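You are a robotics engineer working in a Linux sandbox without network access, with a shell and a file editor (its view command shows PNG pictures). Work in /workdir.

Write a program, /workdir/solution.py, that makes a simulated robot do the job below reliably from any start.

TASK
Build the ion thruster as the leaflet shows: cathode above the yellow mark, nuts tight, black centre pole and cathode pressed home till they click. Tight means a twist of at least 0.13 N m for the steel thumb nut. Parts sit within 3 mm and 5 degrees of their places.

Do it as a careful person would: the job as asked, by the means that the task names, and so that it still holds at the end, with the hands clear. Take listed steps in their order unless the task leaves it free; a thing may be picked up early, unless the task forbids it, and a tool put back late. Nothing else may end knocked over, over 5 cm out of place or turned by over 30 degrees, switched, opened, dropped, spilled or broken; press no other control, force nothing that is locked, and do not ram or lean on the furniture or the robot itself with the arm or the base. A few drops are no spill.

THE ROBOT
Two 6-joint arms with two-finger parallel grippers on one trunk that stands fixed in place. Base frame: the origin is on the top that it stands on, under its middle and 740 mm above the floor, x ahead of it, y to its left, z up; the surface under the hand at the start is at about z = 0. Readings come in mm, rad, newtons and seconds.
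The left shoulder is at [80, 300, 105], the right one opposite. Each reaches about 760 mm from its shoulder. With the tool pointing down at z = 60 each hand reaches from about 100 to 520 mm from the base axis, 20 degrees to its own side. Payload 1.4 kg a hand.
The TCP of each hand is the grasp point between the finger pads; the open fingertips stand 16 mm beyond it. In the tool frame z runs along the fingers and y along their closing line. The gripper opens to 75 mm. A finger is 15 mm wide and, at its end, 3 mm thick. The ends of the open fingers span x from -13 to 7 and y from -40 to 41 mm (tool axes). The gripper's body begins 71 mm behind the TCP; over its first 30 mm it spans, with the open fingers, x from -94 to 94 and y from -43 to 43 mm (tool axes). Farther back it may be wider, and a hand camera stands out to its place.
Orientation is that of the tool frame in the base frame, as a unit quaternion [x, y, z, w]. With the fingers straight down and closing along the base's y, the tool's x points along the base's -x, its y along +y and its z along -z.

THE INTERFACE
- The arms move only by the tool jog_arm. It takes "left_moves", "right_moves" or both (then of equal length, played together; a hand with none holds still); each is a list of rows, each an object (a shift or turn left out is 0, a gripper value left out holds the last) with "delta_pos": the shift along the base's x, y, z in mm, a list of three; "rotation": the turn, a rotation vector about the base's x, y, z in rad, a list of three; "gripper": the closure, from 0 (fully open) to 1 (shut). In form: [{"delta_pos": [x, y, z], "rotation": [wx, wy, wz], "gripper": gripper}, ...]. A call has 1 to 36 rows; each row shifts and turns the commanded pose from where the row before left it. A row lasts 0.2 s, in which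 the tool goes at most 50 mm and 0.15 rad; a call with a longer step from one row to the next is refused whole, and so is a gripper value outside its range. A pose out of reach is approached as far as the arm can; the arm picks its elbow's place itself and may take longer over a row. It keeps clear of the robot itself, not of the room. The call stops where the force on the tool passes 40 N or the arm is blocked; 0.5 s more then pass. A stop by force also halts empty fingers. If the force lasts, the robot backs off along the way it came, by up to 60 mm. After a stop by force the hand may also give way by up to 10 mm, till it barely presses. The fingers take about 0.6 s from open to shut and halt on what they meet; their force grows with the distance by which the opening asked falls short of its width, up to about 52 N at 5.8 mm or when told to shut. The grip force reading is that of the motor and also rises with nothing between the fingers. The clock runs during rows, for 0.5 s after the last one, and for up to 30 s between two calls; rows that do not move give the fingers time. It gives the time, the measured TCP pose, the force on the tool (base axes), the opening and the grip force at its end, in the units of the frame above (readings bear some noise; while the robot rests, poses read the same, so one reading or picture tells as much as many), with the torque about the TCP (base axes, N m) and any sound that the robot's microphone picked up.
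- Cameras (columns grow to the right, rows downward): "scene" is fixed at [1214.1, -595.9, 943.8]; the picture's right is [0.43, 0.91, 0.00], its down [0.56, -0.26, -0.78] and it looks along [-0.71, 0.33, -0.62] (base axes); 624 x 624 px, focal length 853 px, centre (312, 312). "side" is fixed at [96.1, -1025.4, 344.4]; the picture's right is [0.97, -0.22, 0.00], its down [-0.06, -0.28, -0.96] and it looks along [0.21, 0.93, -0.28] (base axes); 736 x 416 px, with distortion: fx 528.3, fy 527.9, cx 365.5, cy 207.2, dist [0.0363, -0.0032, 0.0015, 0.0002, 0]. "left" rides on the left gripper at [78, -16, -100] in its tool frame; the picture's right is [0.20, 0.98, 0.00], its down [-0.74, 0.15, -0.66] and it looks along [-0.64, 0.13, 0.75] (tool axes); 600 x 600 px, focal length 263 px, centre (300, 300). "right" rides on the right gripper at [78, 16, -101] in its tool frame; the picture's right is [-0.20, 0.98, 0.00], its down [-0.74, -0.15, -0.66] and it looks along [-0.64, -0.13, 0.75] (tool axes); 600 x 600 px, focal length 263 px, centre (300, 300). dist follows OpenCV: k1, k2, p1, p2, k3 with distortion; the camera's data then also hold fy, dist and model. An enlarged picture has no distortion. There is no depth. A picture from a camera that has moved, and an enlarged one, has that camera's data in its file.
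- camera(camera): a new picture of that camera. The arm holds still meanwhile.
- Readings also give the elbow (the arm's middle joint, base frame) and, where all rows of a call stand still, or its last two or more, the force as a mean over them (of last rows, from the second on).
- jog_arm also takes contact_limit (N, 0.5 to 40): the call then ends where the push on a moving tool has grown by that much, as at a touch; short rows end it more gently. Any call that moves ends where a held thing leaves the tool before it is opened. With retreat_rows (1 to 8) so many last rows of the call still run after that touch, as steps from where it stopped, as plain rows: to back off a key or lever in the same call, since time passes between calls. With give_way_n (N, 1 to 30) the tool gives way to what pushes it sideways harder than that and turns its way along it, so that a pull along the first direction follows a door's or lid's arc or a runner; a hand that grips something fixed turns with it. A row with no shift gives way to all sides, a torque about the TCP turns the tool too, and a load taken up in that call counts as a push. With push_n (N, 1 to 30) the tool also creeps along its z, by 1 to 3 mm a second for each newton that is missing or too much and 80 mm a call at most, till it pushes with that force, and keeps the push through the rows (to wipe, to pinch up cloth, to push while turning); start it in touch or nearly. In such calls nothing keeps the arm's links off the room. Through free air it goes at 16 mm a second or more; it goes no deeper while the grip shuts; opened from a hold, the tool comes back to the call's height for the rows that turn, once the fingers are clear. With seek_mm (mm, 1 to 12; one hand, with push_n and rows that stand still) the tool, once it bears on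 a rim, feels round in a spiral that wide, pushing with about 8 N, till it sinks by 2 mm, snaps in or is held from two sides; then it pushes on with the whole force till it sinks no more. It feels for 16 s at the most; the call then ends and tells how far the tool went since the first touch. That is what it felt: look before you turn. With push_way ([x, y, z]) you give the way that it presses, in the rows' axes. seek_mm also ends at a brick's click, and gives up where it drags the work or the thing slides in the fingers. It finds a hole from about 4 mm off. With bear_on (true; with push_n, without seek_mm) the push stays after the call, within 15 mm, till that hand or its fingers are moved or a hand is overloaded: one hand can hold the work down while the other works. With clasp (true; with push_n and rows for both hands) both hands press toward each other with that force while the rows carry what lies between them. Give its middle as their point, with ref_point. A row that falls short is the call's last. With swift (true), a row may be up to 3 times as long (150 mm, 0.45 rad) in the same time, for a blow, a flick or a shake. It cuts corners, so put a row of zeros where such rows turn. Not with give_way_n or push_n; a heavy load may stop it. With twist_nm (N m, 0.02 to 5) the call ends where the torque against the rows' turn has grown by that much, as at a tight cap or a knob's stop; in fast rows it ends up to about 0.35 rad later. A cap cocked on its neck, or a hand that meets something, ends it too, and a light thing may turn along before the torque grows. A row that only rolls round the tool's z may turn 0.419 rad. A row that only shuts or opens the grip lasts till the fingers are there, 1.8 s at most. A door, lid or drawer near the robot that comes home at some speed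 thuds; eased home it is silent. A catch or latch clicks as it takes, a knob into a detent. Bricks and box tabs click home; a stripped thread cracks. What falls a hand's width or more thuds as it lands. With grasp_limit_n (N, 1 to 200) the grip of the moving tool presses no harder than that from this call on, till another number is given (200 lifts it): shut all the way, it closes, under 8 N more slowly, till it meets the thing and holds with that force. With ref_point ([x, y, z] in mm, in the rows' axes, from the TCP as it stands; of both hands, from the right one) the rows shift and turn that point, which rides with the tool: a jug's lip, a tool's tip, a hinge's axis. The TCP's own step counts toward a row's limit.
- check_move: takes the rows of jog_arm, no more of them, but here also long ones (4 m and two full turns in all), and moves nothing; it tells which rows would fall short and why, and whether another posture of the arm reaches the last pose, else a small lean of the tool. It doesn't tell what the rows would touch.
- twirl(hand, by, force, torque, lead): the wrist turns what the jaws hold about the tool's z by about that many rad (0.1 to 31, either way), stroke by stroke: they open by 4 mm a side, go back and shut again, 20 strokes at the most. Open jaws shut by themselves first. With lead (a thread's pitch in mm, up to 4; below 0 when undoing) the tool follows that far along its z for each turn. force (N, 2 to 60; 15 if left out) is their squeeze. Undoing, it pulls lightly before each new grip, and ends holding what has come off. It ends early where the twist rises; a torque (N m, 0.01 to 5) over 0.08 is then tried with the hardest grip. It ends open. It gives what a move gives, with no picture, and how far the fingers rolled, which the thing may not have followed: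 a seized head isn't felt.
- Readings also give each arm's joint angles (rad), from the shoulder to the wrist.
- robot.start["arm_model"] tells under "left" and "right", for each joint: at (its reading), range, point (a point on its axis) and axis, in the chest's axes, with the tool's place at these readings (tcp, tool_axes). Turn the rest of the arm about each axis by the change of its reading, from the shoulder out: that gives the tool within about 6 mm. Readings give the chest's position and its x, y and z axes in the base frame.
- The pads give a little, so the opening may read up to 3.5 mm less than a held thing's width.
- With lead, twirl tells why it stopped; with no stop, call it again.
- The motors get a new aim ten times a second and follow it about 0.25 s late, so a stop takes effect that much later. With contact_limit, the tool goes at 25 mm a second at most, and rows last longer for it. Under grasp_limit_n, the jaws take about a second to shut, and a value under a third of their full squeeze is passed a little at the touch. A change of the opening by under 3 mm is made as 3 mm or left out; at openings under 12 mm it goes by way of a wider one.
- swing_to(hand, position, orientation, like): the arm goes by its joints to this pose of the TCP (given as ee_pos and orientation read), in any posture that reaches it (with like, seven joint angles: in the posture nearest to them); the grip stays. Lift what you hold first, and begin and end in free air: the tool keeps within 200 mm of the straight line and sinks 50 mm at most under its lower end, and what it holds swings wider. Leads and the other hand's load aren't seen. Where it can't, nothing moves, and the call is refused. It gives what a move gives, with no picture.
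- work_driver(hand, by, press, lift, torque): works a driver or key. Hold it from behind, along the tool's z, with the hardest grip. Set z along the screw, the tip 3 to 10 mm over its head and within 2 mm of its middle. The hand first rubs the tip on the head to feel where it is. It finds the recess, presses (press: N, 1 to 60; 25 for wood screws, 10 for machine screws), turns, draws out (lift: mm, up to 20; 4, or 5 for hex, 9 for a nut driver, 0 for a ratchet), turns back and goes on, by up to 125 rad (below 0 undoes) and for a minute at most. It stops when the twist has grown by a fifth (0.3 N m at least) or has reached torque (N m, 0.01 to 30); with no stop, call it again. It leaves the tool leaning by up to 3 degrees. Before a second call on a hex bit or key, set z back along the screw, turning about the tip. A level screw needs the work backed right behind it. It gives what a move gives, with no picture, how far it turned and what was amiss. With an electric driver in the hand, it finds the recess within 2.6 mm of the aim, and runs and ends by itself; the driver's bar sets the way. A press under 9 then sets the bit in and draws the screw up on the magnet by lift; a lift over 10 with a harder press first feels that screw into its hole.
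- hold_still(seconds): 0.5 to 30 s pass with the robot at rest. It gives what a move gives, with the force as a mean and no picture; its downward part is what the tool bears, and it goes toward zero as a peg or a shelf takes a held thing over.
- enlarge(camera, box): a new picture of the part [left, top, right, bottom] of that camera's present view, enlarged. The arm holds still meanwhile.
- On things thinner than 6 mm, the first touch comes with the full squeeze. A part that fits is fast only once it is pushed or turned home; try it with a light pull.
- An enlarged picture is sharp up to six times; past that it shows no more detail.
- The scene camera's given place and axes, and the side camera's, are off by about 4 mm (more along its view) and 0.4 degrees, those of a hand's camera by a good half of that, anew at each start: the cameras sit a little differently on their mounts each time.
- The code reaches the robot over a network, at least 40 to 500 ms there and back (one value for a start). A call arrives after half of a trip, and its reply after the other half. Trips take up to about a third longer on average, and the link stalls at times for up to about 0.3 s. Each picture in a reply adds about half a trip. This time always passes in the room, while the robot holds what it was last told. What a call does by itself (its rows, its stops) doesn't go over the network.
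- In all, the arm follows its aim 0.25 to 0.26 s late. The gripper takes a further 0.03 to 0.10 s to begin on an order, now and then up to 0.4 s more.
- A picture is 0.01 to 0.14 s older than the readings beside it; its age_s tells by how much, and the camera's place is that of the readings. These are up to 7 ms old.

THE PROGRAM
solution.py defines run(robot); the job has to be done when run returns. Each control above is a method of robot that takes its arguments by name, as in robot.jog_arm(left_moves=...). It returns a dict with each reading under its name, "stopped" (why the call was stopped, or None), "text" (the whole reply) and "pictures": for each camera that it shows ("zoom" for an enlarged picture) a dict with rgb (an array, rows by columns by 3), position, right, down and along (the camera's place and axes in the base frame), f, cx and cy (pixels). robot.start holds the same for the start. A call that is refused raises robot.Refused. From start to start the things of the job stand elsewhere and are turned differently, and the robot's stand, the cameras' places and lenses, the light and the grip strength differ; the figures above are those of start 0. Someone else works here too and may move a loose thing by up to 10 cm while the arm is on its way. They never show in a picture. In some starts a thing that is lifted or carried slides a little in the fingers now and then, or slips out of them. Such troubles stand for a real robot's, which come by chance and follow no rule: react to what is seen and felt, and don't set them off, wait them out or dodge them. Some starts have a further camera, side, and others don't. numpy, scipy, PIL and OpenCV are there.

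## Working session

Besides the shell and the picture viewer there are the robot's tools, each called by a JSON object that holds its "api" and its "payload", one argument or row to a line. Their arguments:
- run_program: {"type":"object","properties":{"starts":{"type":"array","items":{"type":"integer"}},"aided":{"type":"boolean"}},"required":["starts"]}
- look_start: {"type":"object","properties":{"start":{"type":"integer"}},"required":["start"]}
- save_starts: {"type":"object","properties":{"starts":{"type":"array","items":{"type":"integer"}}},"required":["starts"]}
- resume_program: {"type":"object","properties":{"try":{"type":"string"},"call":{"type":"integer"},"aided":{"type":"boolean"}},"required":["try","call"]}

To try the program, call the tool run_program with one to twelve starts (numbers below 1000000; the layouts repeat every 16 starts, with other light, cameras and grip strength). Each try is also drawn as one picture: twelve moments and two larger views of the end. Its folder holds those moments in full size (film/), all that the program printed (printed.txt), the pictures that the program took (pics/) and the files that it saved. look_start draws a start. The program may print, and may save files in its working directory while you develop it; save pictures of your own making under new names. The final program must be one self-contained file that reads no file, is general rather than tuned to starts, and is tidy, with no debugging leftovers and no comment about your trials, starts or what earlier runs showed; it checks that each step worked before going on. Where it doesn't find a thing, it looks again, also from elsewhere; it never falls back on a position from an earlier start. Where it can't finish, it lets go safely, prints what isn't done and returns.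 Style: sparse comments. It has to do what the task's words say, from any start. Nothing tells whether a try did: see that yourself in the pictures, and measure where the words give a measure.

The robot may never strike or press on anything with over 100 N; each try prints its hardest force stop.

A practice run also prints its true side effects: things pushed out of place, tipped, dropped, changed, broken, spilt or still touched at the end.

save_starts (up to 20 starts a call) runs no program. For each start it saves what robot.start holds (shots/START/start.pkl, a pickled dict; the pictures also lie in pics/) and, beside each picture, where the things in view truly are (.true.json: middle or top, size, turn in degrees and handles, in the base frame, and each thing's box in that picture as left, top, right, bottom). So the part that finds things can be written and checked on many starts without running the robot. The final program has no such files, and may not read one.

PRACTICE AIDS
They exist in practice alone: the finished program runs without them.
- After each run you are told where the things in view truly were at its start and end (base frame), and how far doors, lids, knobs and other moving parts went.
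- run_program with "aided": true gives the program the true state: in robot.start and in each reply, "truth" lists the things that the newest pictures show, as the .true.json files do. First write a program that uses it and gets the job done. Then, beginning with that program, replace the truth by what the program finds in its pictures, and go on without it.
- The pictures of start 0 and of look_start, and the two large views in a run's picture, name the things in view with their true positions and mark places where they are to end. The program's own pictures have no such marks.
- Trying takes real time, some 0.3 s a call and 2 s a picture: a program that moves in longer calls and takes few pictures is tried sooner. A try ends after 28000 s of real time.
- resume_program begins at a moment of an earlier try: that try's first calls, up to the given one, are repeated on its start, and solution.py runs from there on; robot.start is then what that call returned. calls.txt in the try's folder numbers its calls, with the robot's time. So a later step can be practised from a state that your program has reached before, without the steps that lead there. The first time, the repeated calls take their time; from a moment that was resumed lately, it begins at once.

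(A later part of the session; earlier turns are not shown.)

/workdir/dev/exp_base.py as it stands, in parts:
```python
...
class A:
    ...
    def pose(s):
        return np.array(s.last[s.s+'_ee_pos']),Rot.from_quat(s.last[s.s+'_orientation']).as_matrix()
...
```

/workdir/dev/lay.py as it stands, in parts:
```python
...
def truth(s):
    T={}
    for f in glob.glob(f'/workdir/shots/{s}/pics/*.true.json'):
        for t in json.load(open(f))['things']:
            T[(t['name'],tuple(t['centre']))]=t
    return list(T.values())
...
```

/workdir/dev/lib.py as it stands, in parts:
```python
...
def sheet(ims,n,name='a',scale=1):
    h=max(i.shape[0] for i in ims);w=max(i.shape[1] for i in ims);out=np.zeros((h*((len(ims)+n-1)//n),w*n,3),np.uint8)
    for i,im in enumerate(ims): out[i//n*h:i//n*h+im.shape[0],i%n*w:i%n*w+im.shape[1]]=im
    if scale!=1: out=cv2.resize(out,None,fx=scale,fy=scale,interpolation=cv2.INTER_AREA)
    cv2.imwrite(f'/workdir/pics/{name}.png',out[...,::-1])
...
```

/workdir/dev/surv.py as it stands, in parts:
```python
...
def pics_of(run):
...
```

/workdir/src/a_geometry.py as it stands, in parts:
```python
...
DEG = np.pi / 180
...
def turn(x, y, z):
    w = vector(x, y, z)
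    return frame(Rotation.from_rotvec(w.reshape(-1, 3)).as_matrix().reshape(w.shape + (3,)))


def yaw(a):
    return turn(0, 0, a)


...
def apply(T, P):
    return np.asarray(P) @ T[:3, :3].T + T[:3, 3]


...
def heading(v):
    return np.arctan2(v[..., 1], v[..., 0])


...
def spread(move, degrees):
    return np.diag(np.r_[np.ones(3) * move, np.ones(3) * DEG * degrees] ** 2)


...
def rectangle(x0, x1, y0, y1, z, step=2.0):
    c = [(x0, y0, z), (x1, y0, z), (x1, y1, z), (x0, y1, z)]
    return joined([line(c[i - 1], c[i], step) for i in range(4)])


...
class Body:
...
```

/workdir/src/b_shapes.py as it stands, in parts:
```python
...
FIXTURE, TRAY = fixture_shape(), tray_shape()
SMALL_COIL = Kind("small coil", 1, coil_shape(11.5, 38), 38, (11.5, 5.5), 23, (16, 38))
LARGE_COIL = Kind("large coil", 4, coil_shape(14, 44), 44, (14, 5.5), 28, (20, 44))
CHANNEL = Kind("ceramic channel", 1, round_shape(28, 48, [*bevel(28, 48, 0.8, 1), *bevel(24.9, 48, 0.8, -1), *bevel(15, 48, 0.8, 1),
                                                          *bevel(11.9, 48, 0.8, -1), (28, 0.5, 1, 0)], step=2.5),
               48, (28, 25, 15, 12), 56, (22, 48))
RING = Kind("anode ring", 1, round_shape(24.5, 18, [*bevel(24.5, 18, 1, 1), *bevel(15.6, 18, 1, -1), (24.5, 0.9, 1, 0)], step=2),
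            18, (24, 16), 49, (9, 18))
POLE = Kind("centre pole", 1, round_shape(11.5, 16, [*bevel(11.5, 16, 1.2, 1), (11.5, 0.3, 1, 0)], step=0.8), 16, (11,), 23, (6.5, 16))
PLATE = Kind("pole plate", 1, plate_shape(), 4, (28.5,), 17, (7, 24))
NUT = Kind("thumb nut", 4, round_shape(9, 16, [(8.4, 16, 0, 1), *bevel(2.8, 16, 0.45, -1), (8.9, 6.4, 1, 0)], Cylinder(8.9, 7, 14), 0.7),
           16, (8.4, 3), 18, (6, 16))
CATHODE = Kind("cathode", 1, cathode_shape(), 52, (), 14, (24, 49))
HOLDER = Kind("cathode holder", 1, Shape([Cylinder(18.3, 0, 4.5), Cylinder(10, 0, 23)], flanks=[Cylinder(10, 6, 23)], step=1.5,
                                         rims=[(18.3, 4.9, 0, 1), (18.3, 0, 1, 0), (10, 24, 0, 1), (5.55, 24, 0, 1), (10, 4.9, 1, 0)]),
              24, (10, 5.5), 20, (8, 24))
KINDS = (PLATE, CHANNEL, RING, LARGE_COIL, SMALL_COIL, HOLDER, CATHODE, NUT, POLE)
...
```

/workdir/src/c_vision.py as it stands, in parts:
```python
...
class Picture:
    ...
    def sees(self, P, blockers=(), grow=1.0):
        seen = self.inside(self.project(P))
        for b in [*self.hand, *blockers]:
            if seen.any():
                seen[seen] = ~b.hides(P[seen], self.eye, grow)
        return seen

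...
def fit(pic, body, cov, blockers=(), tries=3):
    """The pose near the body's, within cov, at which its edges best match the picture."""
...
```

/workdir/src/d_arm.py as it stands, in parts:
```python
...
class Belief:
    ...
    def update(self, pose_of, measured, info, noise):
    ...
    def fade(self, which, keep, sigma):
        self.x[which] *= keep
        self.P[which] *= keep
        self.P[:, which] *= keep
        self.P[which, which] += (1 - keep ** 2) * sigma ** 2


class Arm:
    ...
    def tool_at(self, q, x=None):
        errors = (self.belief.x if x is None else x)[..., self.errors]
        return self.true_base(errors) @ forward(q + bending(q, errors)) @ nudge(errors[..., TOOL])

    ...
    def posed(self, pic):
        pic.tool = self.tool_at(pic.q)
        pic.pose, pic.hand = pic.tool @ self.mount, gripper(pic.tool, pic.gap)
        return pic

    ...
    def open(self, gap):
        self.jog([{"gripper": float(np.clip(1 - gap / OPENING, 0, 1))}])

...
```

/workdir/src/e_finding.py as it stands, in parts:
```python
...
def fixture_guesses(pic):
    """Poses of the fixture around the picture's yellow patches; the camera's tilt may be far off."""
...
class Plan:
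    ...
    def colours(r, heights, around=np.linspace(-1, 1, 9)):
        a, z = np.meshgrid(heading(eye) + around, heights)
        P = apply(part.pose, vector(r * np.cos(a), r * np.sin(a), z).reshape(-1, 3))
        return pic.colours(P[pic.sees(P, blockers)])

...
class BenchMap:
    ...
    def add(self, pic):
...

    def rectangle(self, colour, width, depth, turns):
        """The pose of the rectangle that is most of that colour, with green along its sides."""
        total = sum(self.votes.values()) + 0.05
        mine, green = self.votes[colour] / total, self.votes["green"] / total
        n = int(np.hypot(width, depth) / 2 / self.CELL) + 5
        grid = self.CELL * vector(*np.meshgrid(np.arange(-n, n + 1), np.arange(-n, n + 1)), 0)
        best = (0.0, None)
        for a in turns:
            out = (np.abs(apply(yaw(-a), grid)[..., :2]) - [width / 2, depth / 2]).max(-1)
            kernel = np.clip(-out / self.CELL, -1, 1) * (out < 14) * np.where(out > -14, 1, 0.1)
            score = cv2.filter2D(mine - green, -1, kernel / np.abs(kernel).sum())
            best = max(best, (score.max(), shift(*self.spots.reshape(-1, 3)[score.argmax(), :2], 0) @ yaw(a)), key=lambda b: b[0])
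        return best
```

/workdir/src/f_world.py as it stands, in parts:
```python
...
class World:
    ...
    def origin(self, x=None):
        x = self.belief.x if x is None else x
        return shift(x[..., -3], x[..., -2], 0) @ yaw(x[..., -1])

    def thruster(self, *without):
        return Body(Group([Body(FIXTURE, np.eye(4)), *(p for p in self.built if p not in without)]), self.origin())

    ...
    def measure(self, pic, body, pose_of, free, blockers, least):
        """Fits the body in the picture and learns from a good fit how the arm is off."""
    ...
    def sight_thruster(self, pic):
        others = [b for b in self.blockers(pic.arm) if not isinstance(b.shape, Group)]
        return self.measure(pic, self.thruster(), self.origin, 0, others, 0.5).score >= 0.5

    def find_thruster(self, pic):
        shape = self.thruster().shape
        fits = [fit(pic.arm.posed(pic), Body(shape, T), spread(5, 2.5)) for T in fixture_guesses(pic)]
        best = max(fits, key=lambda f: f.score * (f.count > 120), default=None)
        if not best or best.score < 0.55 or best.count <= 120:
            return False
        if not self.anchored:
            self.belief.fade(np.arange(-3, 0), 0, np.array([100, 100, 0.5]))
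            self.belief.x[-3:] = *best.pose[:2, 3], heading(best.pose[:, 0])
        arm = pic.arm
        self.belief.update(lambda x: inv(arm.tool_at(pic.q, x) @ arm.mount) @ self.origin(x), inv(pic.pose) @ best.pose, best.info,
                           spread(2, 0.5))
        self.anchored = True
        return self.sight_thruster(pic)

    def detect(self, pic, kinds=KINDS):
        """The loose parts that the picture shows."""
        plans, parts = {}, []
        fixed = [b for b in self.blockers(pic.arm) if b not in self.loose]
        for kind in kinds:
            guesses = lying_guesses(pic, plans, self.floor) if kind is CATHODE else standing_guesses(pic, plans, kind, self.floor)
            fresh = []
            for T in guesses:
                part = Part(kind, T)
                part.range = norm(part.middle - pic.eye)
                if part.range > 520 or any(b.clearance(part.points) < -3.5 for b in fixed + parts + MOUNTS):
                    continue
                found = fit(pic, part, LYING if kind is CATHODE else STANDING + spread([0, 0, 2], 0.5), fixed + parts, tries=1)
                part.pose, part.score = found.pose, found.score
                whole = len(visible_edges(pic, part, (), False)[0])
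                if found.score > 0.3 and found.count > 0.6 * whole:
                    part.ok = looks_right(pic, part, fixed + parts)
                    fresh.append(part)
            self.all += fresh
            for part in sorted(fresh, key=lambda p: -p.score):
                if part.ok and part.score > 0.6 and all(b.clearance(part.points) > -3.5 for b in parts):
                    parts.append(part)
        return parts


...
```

```bash
cd /workdir; python - <<'E'
s=open('src/f_world.py').read()
old=s[s.index('    def find_thruster'):s.index('    def detect')]
new='''    def find_thruster(self, pic):
        """Looks for the thruster with an arm, or a thruster, that may be far from where it is believed."""
        arm, shape = pic.arm, self.thruster().shape
        fits = [fit(arm.posed(pic), Body(shape, T), spread(5, 2.5)) for T in fixture_guesses(pic)]
        for pitch, roll in product((-5, 0, 5), (-4, 0, 4)) if self.anchored else ():
            T = pic.tool @ turn(0, pitch * DEG, roll * DEG) @ inv(pic.tool) @ self.origin()
            fits.append(fit(pic, Body(shape, T), spread(10, 2.5), tries=2))
        best = max(fits, key=lambda f: f.score * (f.count > 200), default=None)
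        if not best or best.score < 0.6 or best.count <= 200:
            return False
        if not self.anchored or norm((best.pose - self.origin())[:2, 3]) > 70:
            self.belief.fade(np.arange(-3, 0), 0, np.array([100, 100, 0.5]))
            self.belief.x[-3:] = *best.pose[:2, 3], heading(best.pose[:, 0])
        self.belief.update(lambda x: inv(arm.tool_at(pic.q, x) @ arm.mount) @ self.origin(x), inv(pic.pose) @ best.pose, best.info,
                           spread(2, 0.5))
        self.anchored = True
        return self.sight_thruster(pic)

'''
s=s.replace(old,new);open('src/f_world.py','w').write(s)
E
cat > dev/surv2.py <<'E'
from surv import *
NAME={'small coil':SMALL_COIL,'large coil':LARGE_COIL,'ceramic channel':CHANNEL,'anode ring':RING,'pole plate':PLATE,'steel thumb nut':NUT,'centre pole':POLE,'hollow cathode':CATHODE,'cathode holder':HOLDER}
def prepare(run):
    w,arms,pics=pics_of('008_start'+run)
    for side in arms:
        ps=[p for p in pics if p.arm.side==side];ps=[ps[i] for i in (3,4,2,5,1)];known=False;o=[]
        for p in ps:
            if known: 
                pre=p.arm.posed(p).pose;O=w.origin();f=w.measure(p,w.thruster(),w.origin,0,[],.5);o.append(f'{f.score:.2f}/{f.count}')
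            else: known=w.find_thruster(p.arm.posed(p));o.append(str(known))
        print(run,side,o,w.belief.x[arms[side].errors][:6]/DEG,w.belief.x[-3:]*[1,1,57.3])
    for p in pics: w.map.add(p.arm.posed(p))
    t=time.time()
    found=[w.map.rectangle(c,250,250,np.arange(0,90,2)*DEG) for c in ('blue','black')]+[w.map.rectangle('white',420,193,np.arange(0,180,3)*DEG)]
    print('   ',[(round(s,2),T[:2,3],round(heading(T[:,0])/DEG)) for s,T in found],[(t['centre'][:2],t['yaw']%90) for t in lay.truth(int(run)) if 'tray' in t['name'] or 'leaf' in t['name']],round(time.time()-t,1))
    w.trays=[Body(TRAY,T) for s,T in found[:2]]
    return w,arms,pics
if __name__=='__main__':
  ims=[]
  for run in sys.argv[1:]:
    w,arms,pics=prepare(run);v=w.map.votes;tot=sum(v.values())+.05
    im=sum((v[k]/tot)[...,None]*np.array(c) for k,c in dict(green=(0,160,0),blue=(0,0,255),black=(150,0,0),white=(255,255,255)).items()).astype(np.uint8);ims.append(np.ascontiguousarray(im.transpose(1,0,2)[::-1,::-1]))
  sheet(ims,4)
E
cd dev; python surv2.py 0 1 2 4 6 7 11 12
```

```text
0 right ['True', '0.83/345', '0.90/461', '0.84/455', '0.96/204'] [-0.5  -0.08 -2.13  5.2  -0.33 -1.11] [ 346.15 -105.76  -90.02]
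0 left ['True', '0.73/157', '0.00/0', '0.80/330', '0.00/0'] [-0.36  0.15 -0.13 -0.16  0.12 -0.57] [ 343.84 -105.15  -89.59]
    [(np.float64(0.85), array([ 268., -388.]), 4), (np.float64(0.87), array([336., 168.]), 26), (np.float64(0.47), array([660., -72.]), 90)] [([337.0, 168.0], 27.0), ([269.0, -384.0], 4.0)] 1.3
1 right ['False', 'True', '0.79/651', '0.70/585', '0.78/329'] [ 0.08  1.05 -1.13 -3.25 -0.05 -5.44] [ 390.65 -138.68  -48.88]
1 left ['True', '0.82/65', '0.00/0', '0.90/203', '0.00/0'] [ 0.05 -1.05  0.37  2.96  0.41  0.04] [ 390.44 -138.04  -48.89]
    [(np.float64(0.77), array([ 512., -380.]), 22), (np.float64(0.91), array([236.,  80.]), 58), (np.float64(0.49), array([648.,  48.]), 129)] [([508.0, -379.0], 22.0)] 1.4
2 right ['True', '0.84/411', '0.86/659', '0.92/186', '0.86/507'] [ 0.55  0.02 -0.56  0.01 -1.44 -5.14] [ 367.82 -286.02  -84.61]
2 left ['False', 'False', 'False', 'False', 'False'] [0. 0. 0. 0. 0. 0.] [ 367.82 -286.02  -84.61]
    [(np.float64(0.75), array([ 444., -548.]), 8), (np.float64(0.89), array([240., -72.]), 24), (np.float64(0.46), array([ 600., -160.]), 96)] [([443.0, -548.0], 7.0)] 1.4
4 right ['True', '0.85/553', '0.89/594', '0.83/596', '0.91/346'] [-0.56  0.59  0.85 -0.8   0.11 -3.17] [ 373.45 -148.26  -92.52]
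4 left ['True', '0.68/142', '0.00/0', '0.85/84', '0.00/0'] [0.71 0.41 0.17 4.91 1.53 2.65] [ 370.74 -148.08  -92.54]
    [(np.float64(0.82), array([ 356., -424.]), 62), (np.float64(0.84), array([416.,  72.]), 78), (np.float64(0.4), array([232., 632.]), 177)] [([360.0, -421.0], 62.0)] 1.4
6 right ['True', '0.78/556', '0.88/373', '0.81/650', '0.94/224'] [ 1.71 -1.16  1.95 -8.33 -0.49  2.47] [ 320.13 -152.89  -90.49]
6 left ['True', '0.84/176', '0.00/0', '0.85/197', '0.00/0'] [ 0.38 -0.67 -0.27  3.08 -1.68  0.5 ] [ 326.71 -153.35  -91.8 ]
    [(np.float64(0.84), array([ 356., -436.]), 12), (np.float64(0.79), array([360.,  60.]), 84), (np.float64(0.41), array([212., 624.]), 177)] [([346.0, -436.0], 10.0), ([642.0, -216.0], 84.0)] 1.3
7 right ['True', '0.74/313', '0.90/319', '0.83/281', '0.83/115'] [-0.05  0.77 -0.31  4.92  0.92 -2.27] [391.43 -54.92 -87.37]
7 left ['True', '0.76/50', '0.85/40', '0.78/276', '0.00/0'] [ 0.27  0.62  2.25 -4.83  0.96 -0.38] [394.9  -56.04 -87.93]
    [(np.float64(0.84), array([ 448., -316.]), 12), (np.float64(0.86), array([436., 212.]), 84), (np.float64(0.45), array([-100., -552.]), 90)] [([447.0, -314.0], 12.0), ([431.0, 211.0], 85.0)] 1.3
11 right ['True', '0.84/495', '0.87/650', '0.86/388', '0.87/646'] [-0.04 -0.55  0.26 -2.77  0.06  0.9 ] [ 332.9  -234.69  -92.23]
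11 left ['True', '0.75/106', '0.00/0', '0.71/214', '0.00/0'] [ 0.33  1.82  0.02 -3.41  0.09 -0.85] [ 331.59 -230.96  -92.3 ]
    [(np.float64(0.83), array([ 260., -504.]), 70), (np.float64(0.71), array([308.,  36.]), 60), (np.float64(0.43), array([ 620., -372.]), 99)] [([261.0, -505.0], 69.0)] 1.3
12 right ['True', '0.83/426', '0.87/697', '0.85/333', '0.82/529'] [ 0.   -0.53 -0.14 -0.61  2.01 -1.44] [ 375.22 -257.43  -91.88]
12 left ['False', 'False', 'False', 'False', 'False'] [-0. -0. -0. -0. -0. -0.] [ 375.22 -257.43  -91.88]
    [(np.float64(0.85), array([ 248., -520.]), 66), (np.float64(0.67), array([280.,  16.]), 22), (np.float64(0.41), array([ 648., -252.]), 90)] [([653.0, -266.0], 1.0), ([251.0, -517.0], 66.0)] 1.4
```

View /workdir/pics/a.png

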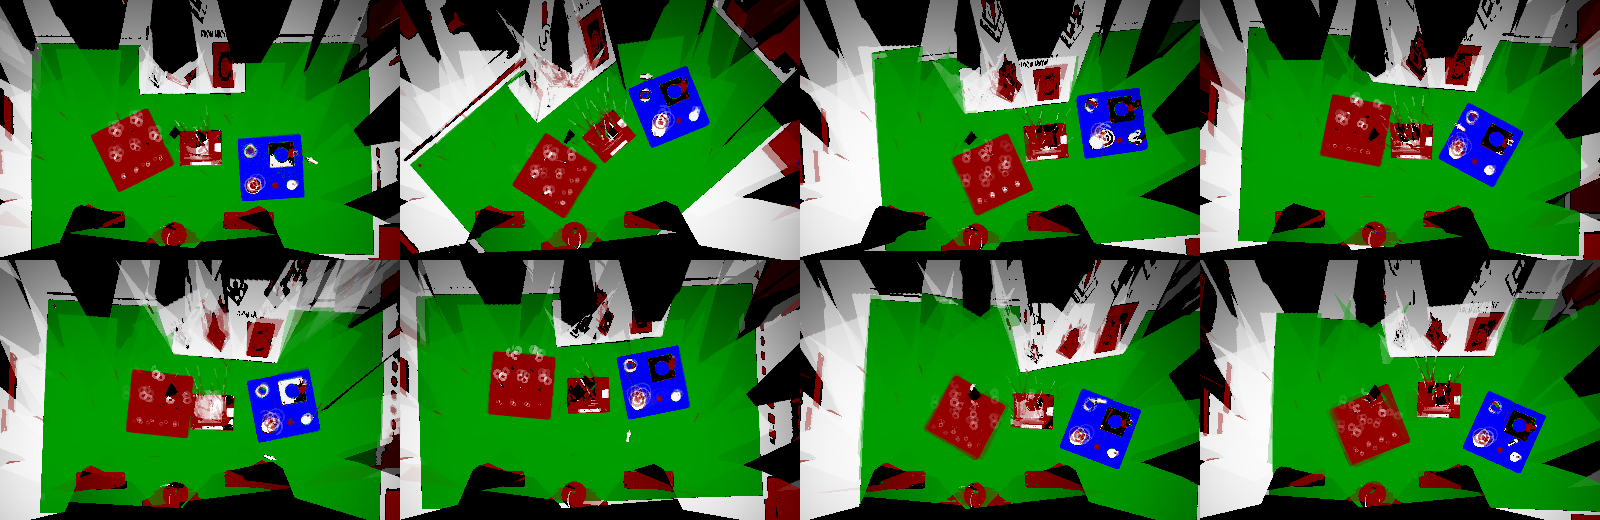

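```bash
cd /workdir; python - <<'E'
s=open('src/e_finding.py').read()
s=s.replace("def rectangle(self, colour, width, depth, turns):","def rectangle(self, colour, width, depth, near, within):")
s=s.replace("        for a in turns:\n            out =","        allowed = norm(self.spots - near, axis=-1) < within\n        for a in np.arange(0, 90 if width == depth else 180, 2) * DEG:\n            out =")
s=s.replace("kernel / np.abs(kernel).sum())","kernel / np.abs(kernel).sum()) * allowed")
open('src/e_finding.py','w').write(s)
s=open('dev/surv2.py').read()
s=s.replace("np.arange(0,90,2)*DEG","w.origin()[:3,3],600").replace("np.arange(0,180,3)*DEG","w.origin()[:3,3],430").replace("(round(s,2),","(float(round(s,2)),")
s=s.replace("    return w,arms,pics","    T=found[2][1];w.easels=[Body(EASEL,T@yaw(np.pi*(apply(inv(T),w.origin()[:3,3])[1]>0)))]\n    return w,arms,pics")
open('dev/surv2.py','w').write(s)
E
cat > dev/surv3.py <<'E'
from surv2 import *
import io,contextlib
rec=[]
for run in sys.argv[1:]:
    with contextlib.redirect_stdout(io.StringIO()): w,arms,pics=prepare(run)
    tr=[(NAME[t['name']],np.array(t['centre'])) for t in lay.truth(int(run)) if t['name'] in NAME];print(run,w.easels[0].pose[:2,3],end=' ');t0=time.time();got=set()
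    for p in pics:
        if not np.abs(w.belief.x[p.arm.errors]).max()>1e-3: continue
        w.all=[];parts=w.detect(p.arm.posed(p))
        for q in w.all:
            m=[i for i,(k,c) in enumerate(tr) if k is q.kind and norm((q.middle-c)[:2])<15]
            if q.kind is HOLDER and not any(k is HOLDER for k,c in tr) and q.score>.7 and q.ok: m=[-1]
            rec.append((run,p.n,q.kind.name,bool(m),q.score,q.ok,q.range,q in parts,q.middle))
            if q in parts and m: got.add(m[0])
    print('missed',[tr[i][0].name for i in range(len(tr)) if i not in got],round(time.time()-t0,1))
for k in KINDS:
    R=[r for r in rec if r[2]==k.name];T=[r for r in R if r[3]];F=[r for r in R if not r[3]]
    print(k.name,'true',len(T),'score pct',np.percentile([r[4] for r in T],[5,25,50]),'colour-rejected',[(r[0],r[1],round(r[6])) for r in T if not r[5] and r[4]>.6][:8])
    print('     false accepted',[(r[0],r[1],float(round(r[4],2)),round(r[6]),r[8][:2].round().tolist()) for r in F if r[7]][:10],' top false ok',np.sort([r[4] for r in F if r[5]])[-4:])
E
cd dev; python surv3.py 0 1 2 4 6 7 11 12
```

```text
0 [660. -72.] Traceback (most recent call last):
  File "/workdir/dev/surv3.py", line 9, in <module>
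    w.all=[];parts=w.detect(p.arm.posed(p))
                   ~~~~~~~~^^^^^^^^^^^^^^^^
  File "/workdir/src/f_world.py", line 86, in detect
    part.ok = looks_right(pic, part, fixed + parts)
              ~~~~~~~~~~~^^^^^^^^^^^^^^^^^^^^^^^^^^
  File "/workdir/src/e_finding.py", line 100, in looks_right
    side = colours(r, kind.height * np.array([0.3, 0.5, 0.7]))
  File "/workdir/src/e_finding.py", line 85, in colours
    return pic.colours(P[pic.sees(P, blockers)])
           ~~~~~~~~~~~^^^^^^^^^^^^^^^^^^^^^^^^^^
  File "/workdir/src/c_vision.py", line 59, in colours
    return sample(self.soft, self.project(P))
  File "/workdir/src/c_vision.py", line 69, in sample
    flat = uv.reshape(-1, uv.shape[-2] if uv.ndim > 1 else 1, 2).astype(np.float32)
           ~~~~~~~~~~^^^^^^^^^^^^^^^^^^^^^^^^^^^^^^^^^^^^^^^^^^^
ValueError: cannot reshape array of size 0 into shape (0,2)
```

```bash
cd /workdir; python - <<'E'
s=open('src/e_finding.py').read()
s=s.replace("return pic.colours(P[pic.sees(P, blockers)])","return pic.colours(P)[pic.sees(P, blockers)]")
open('src/e_finding.py','w').write(s)
E
cd dev; python surv3.py 0 1 2 4 6 7 11 12
```

```text
0 [660. -72.] missed ['cathode'] 64.7
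1 [648.  44.] missed ['pole plate', 'cathode'] 57.4
2 [ 600. -160.] missed ['cathode'] 24.8
4 [ 684. -220.] missed ['large coil', 'cathode'] 53.7
6 [ 640. -216.] missed ['large coil'] 49.0
7 [ 704. -128.] missed [] 46.5
11 [ 620. -372.] missed [] 53.5
12 [ 648. -252.] missed ['cathode'] 25.5
pole plate true 20 score pct [0.44 0.92 0.94] colour-rejected []
     false accepted []  top false ok []
ceramic channel true 30 score pct [0.71 0.74 0.75] colour-rejected []
     false accepted []  top false ok [0.38 0.4  0.4  0.54]
anode ring true 48 score pct [0.76 0.85 0.88] colour-rejected []
     false accepted [('4', 10, 0.61, 357, [360.0, -472.0]), ('7', 16, 0.67, 374, [387.0, -255.0]), ('11', 8, 0.62, 317, [279.0, -549.0]), ('12', 8, 0.62, 322, [261.0, -560.0])]  top false ok [0.61 0.62 0.62 0.67]
large coil true 110 score pct [0.77 0.83 0.87] colour-rejected []
     false accepted []  top false ok [0.42 0.43 0.54 0.58]
small coil true 33 score pct [0.75 0.77 0.83] colour-rejected []
     false accepted [('0', 8, 0.65, 254, [193.0, -399.0])]  top false ok [0.48 0.5  0.57 0.65]
cathode holder true 34 score pct [0.76 0.83 0.87] colour-rejected []
     false accepted []  top false ok [0.46 0.46 0.47 0.51]
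cathode true 27 score pct [0.4  0.47 0.57] colour-rejected []
     false accepted []  top false ok [0.54 0.54 0.55 0.57]
thumb nut true 173 score pct [0.65 0.73 0.77] colour-rejected [('6', 18, 395), ('6', 18, 431)]
     false accepted [('6', 14, 0.69, 389, [286.0, 132.0])]  top false ok [0.51 0.53 0.56 0.69]
centre pole true 39 score pct [0.72 0.79 0.83] colour-rejected []
     false accepted []  top false ok [0.51 0.53 0.54 0.58]
```

```bash
cd /workdir; ls -la . src dev runs; wc -l src/*.py; cat build.sh; cat dev/hooks.py
```

```text
.:
total 72
drwxr-xr-x  8 agent agent  4096 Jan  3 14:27 .
drwxr-xr-x 22 root  root   4096 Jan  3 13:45 ..
-rwxr-xr-x  1 agent agent   341 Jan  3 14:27 build.sh
drwxr-xr-x  2 agent agent  4096 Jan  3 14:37 dev
drwxr-xr-x  2 agent agent  4096 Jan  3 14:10 pics
drwxr-xr-x 17 agent agent  4096 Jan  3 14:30 runs
drwxr-xr-x 18 agent agent  4096 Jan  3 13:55 shots
-rw-r--r--  1 agent agent 31695 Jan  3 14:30 solution.py
drwxr-xr-x  2 agent agent  4096 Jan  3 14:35 src
drwxr-xr-x  3 agent agent  4096 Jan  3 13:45 start0

dev:
total 144
drwxr-xr-x 2 agent agent  4096 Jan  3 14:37 .
drwxr-xr-x 8 agent agent  4096 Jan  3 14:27 ..
-rw-r--r-- 1 agent agent 13564 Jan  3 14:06 V.pkl
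-rw-r--r-- 1 agent agent  6168 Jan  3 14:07 V2.pkl
-rw-r--r-- 1 agent agent  5862 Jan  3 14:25 V3.pkl
-rw-r--r-- 1 agent agent  2457 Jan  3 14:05 ba0.py
-rw-r--r-- 1 agent agent  2679 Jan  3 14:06 core0.py
-rw-r--r-- 1 agent agent   792 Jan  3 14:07 err1.py
-rw-r--r-- 1 agent agent  1697 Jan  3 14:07 err2.py
-rw-r--r-- 1 agent agent   921 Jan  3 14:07 err3.py
-rw-r--r-- 1 agent agent  1153 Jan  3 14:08 err4.py
-rw-r--r-- 1 agent agent   975 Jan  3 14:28 exp1.py
-rw-r--r-- 1 agent agent   617 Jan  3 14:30 exp2.py
-rw-r--r-- 1 agent agent  1400 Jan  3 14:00 exp_base.py
-rw-r--r-- 1 agent agent  1131 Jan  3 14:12 fing1.py
-rw-r--r-- 1 agent agent  1068 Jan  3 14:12 fing2.py
-rw-r--r-- 1 agent agent  3034 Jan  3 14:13 fing3.py
-rw-r--r-- 1 agent agent  3829 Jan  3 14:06 fixdim.py
-rw-r--r-- 1 agent agent  1162 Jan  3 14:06 fixdim2.py
-rw-r--r-- 1 agent agent  1461 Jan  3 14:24 fixdim3.py
-rw-r--r-- 1 agent agent   896 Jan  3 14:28 hooks.py
-rw-r--r-- 1 agent agent  1712 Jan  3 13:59 kin0.py
-rw-r--r-- 1 agent agent  1422 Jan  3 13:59 lay.py
-rw-r--r-- 1 agent agent  3472 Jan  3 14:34 lib.py
-rw-r--r-- 1 agent agent  2197 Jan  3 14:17 partdim.py
-rw-r--r-- 1 agent agent  3334 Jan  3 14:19 partdim2.py
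-rw-r--r-- 1 agent agent  1259 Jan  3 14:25 partdim3.py
-rw-r--r-- 1 agent agent  1716 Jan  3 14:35 surv.py
-rw-r--r-- 1 agent agent  1704 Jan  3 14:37 surv2.py
-rw-r--r-- 1 agent agent  1378 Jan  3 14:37 surv3.py
-rw-r--r-- 1 agent agent   816 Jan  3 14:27 t.py

runs:
total 68
drwxr-xr-x 17 agent agent 4096 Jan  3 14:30 .
drwxr-xr-x  8 agent agent 4096 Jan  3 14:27 ..
drwxr-xr-x  4 agent agent 4096 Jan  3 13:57 002_start3
drwxr-xr-x  3 agent agent 4096 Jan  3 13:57 003_start3
drwxr-xr-x  4 agent agent 4096 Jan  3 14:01 004_start3
drwxr-xr-x  4 agent agent 4096 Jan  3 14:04 005_start3
drwxr-xr-x  4 agent agent 4096 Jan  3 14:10 006_start3
drwxr-xr-x  4 agent agent 4096 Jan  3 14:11 007_start0
drwxr-xr-x  4 agent agent 4096 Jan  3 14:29 008_start0
drwxr-xr-x  4 agent agent 4096 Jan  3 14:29 008_start1
drwxr-xr-x  4 agent agent 4096 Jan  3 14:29 008_start11
drwxr-xr-x  4 agent agent 4096 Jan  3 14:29 008_start12
drwxr-xr-x  4 agent agent 4096 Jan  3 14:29 008_start2
drwxr-xr-x  4 agent agent 4096 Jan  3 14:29 008_start4
drwxr-xr-x  4 agent agent 4096 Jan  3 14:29 008_start6
drwxr-xr-x  4 agent agent 4096 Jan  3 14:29 008_start7
drwxr-xr-x  4 agent agent 4096 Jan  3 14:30 009_start7

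src:
total 68
drwxr-xr-x 2 agent agent 4096 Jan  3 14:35 .
drwxr-xr-x 8 agent agent 4096 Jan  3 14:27 ..
-rw-r--r-- 1 agent agent 7606 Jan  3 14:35 a_geometry.py
-rw-r--r-- 1 agent agent 6135 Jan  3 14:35 b_shapes.py
-rw-r--r-- 1 agent agent 8363 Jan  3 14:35 c_vision.py
-rw-r--r-- 1 agent agent 8941 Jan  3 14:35 d_arm.py
-rw-r--r-- 1 agent agent 8629 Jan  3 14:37 e_finding.py
-rw-r--r-- 1 agent agent 5665 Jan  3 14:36 f_world.py
  225 src/a_geometry.py
  111 src/b_shapes.py
  179 src/c_vision.py
  189 src/d_arm.py
  176 src/e_finding.py
  111 src/f_world.py
  991 total
#!/bin/bash
# ./build.sh        final program;  ./build.sh dev [extra.py]   with the hooks (and an experiment)
cd /workdir
cat src/*.py > solution.py
if [ "$1" = dev ]; then cat dev/hooks.py >> solution.py; [ -n "$2" ] && cat "$2" >> solution.py; fi
python -c "import ast;ast.parse(open('/workdir/solution.py').read())" && wc -l solution.py


# ================================================================ DEV HOOKS
import pickle as _pk, time as _time, os as _os
np.set_printoptions(precision=2, suppress=True, linewidth=220)


class Recorder:
    def __init__(self, robot, n=0):
        self._r, self.start, self.Refused, self.n = robot, robot.start, robot.Refused, n
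        self._f = open('log.pkl', 'wb')
        self._put('start', {}, robot.start)

    def _put(self, name, args, reply):
        slim = dict(reply)
        slim['pictures'] = {k: {a: b for a, b in v.items() if a != 'rgb'} for k, v in reply.get('pictures', {}).items()}
        _pk.dump((self.n, name, args, slim), self._f); self._f.flush()

    def __getattr__(self, name):
        def call(**args):
            self.n += 1
            reply = getattr(self._r, name)(**args)
            self._put(name, args, reply)
            return reply
        return call
```

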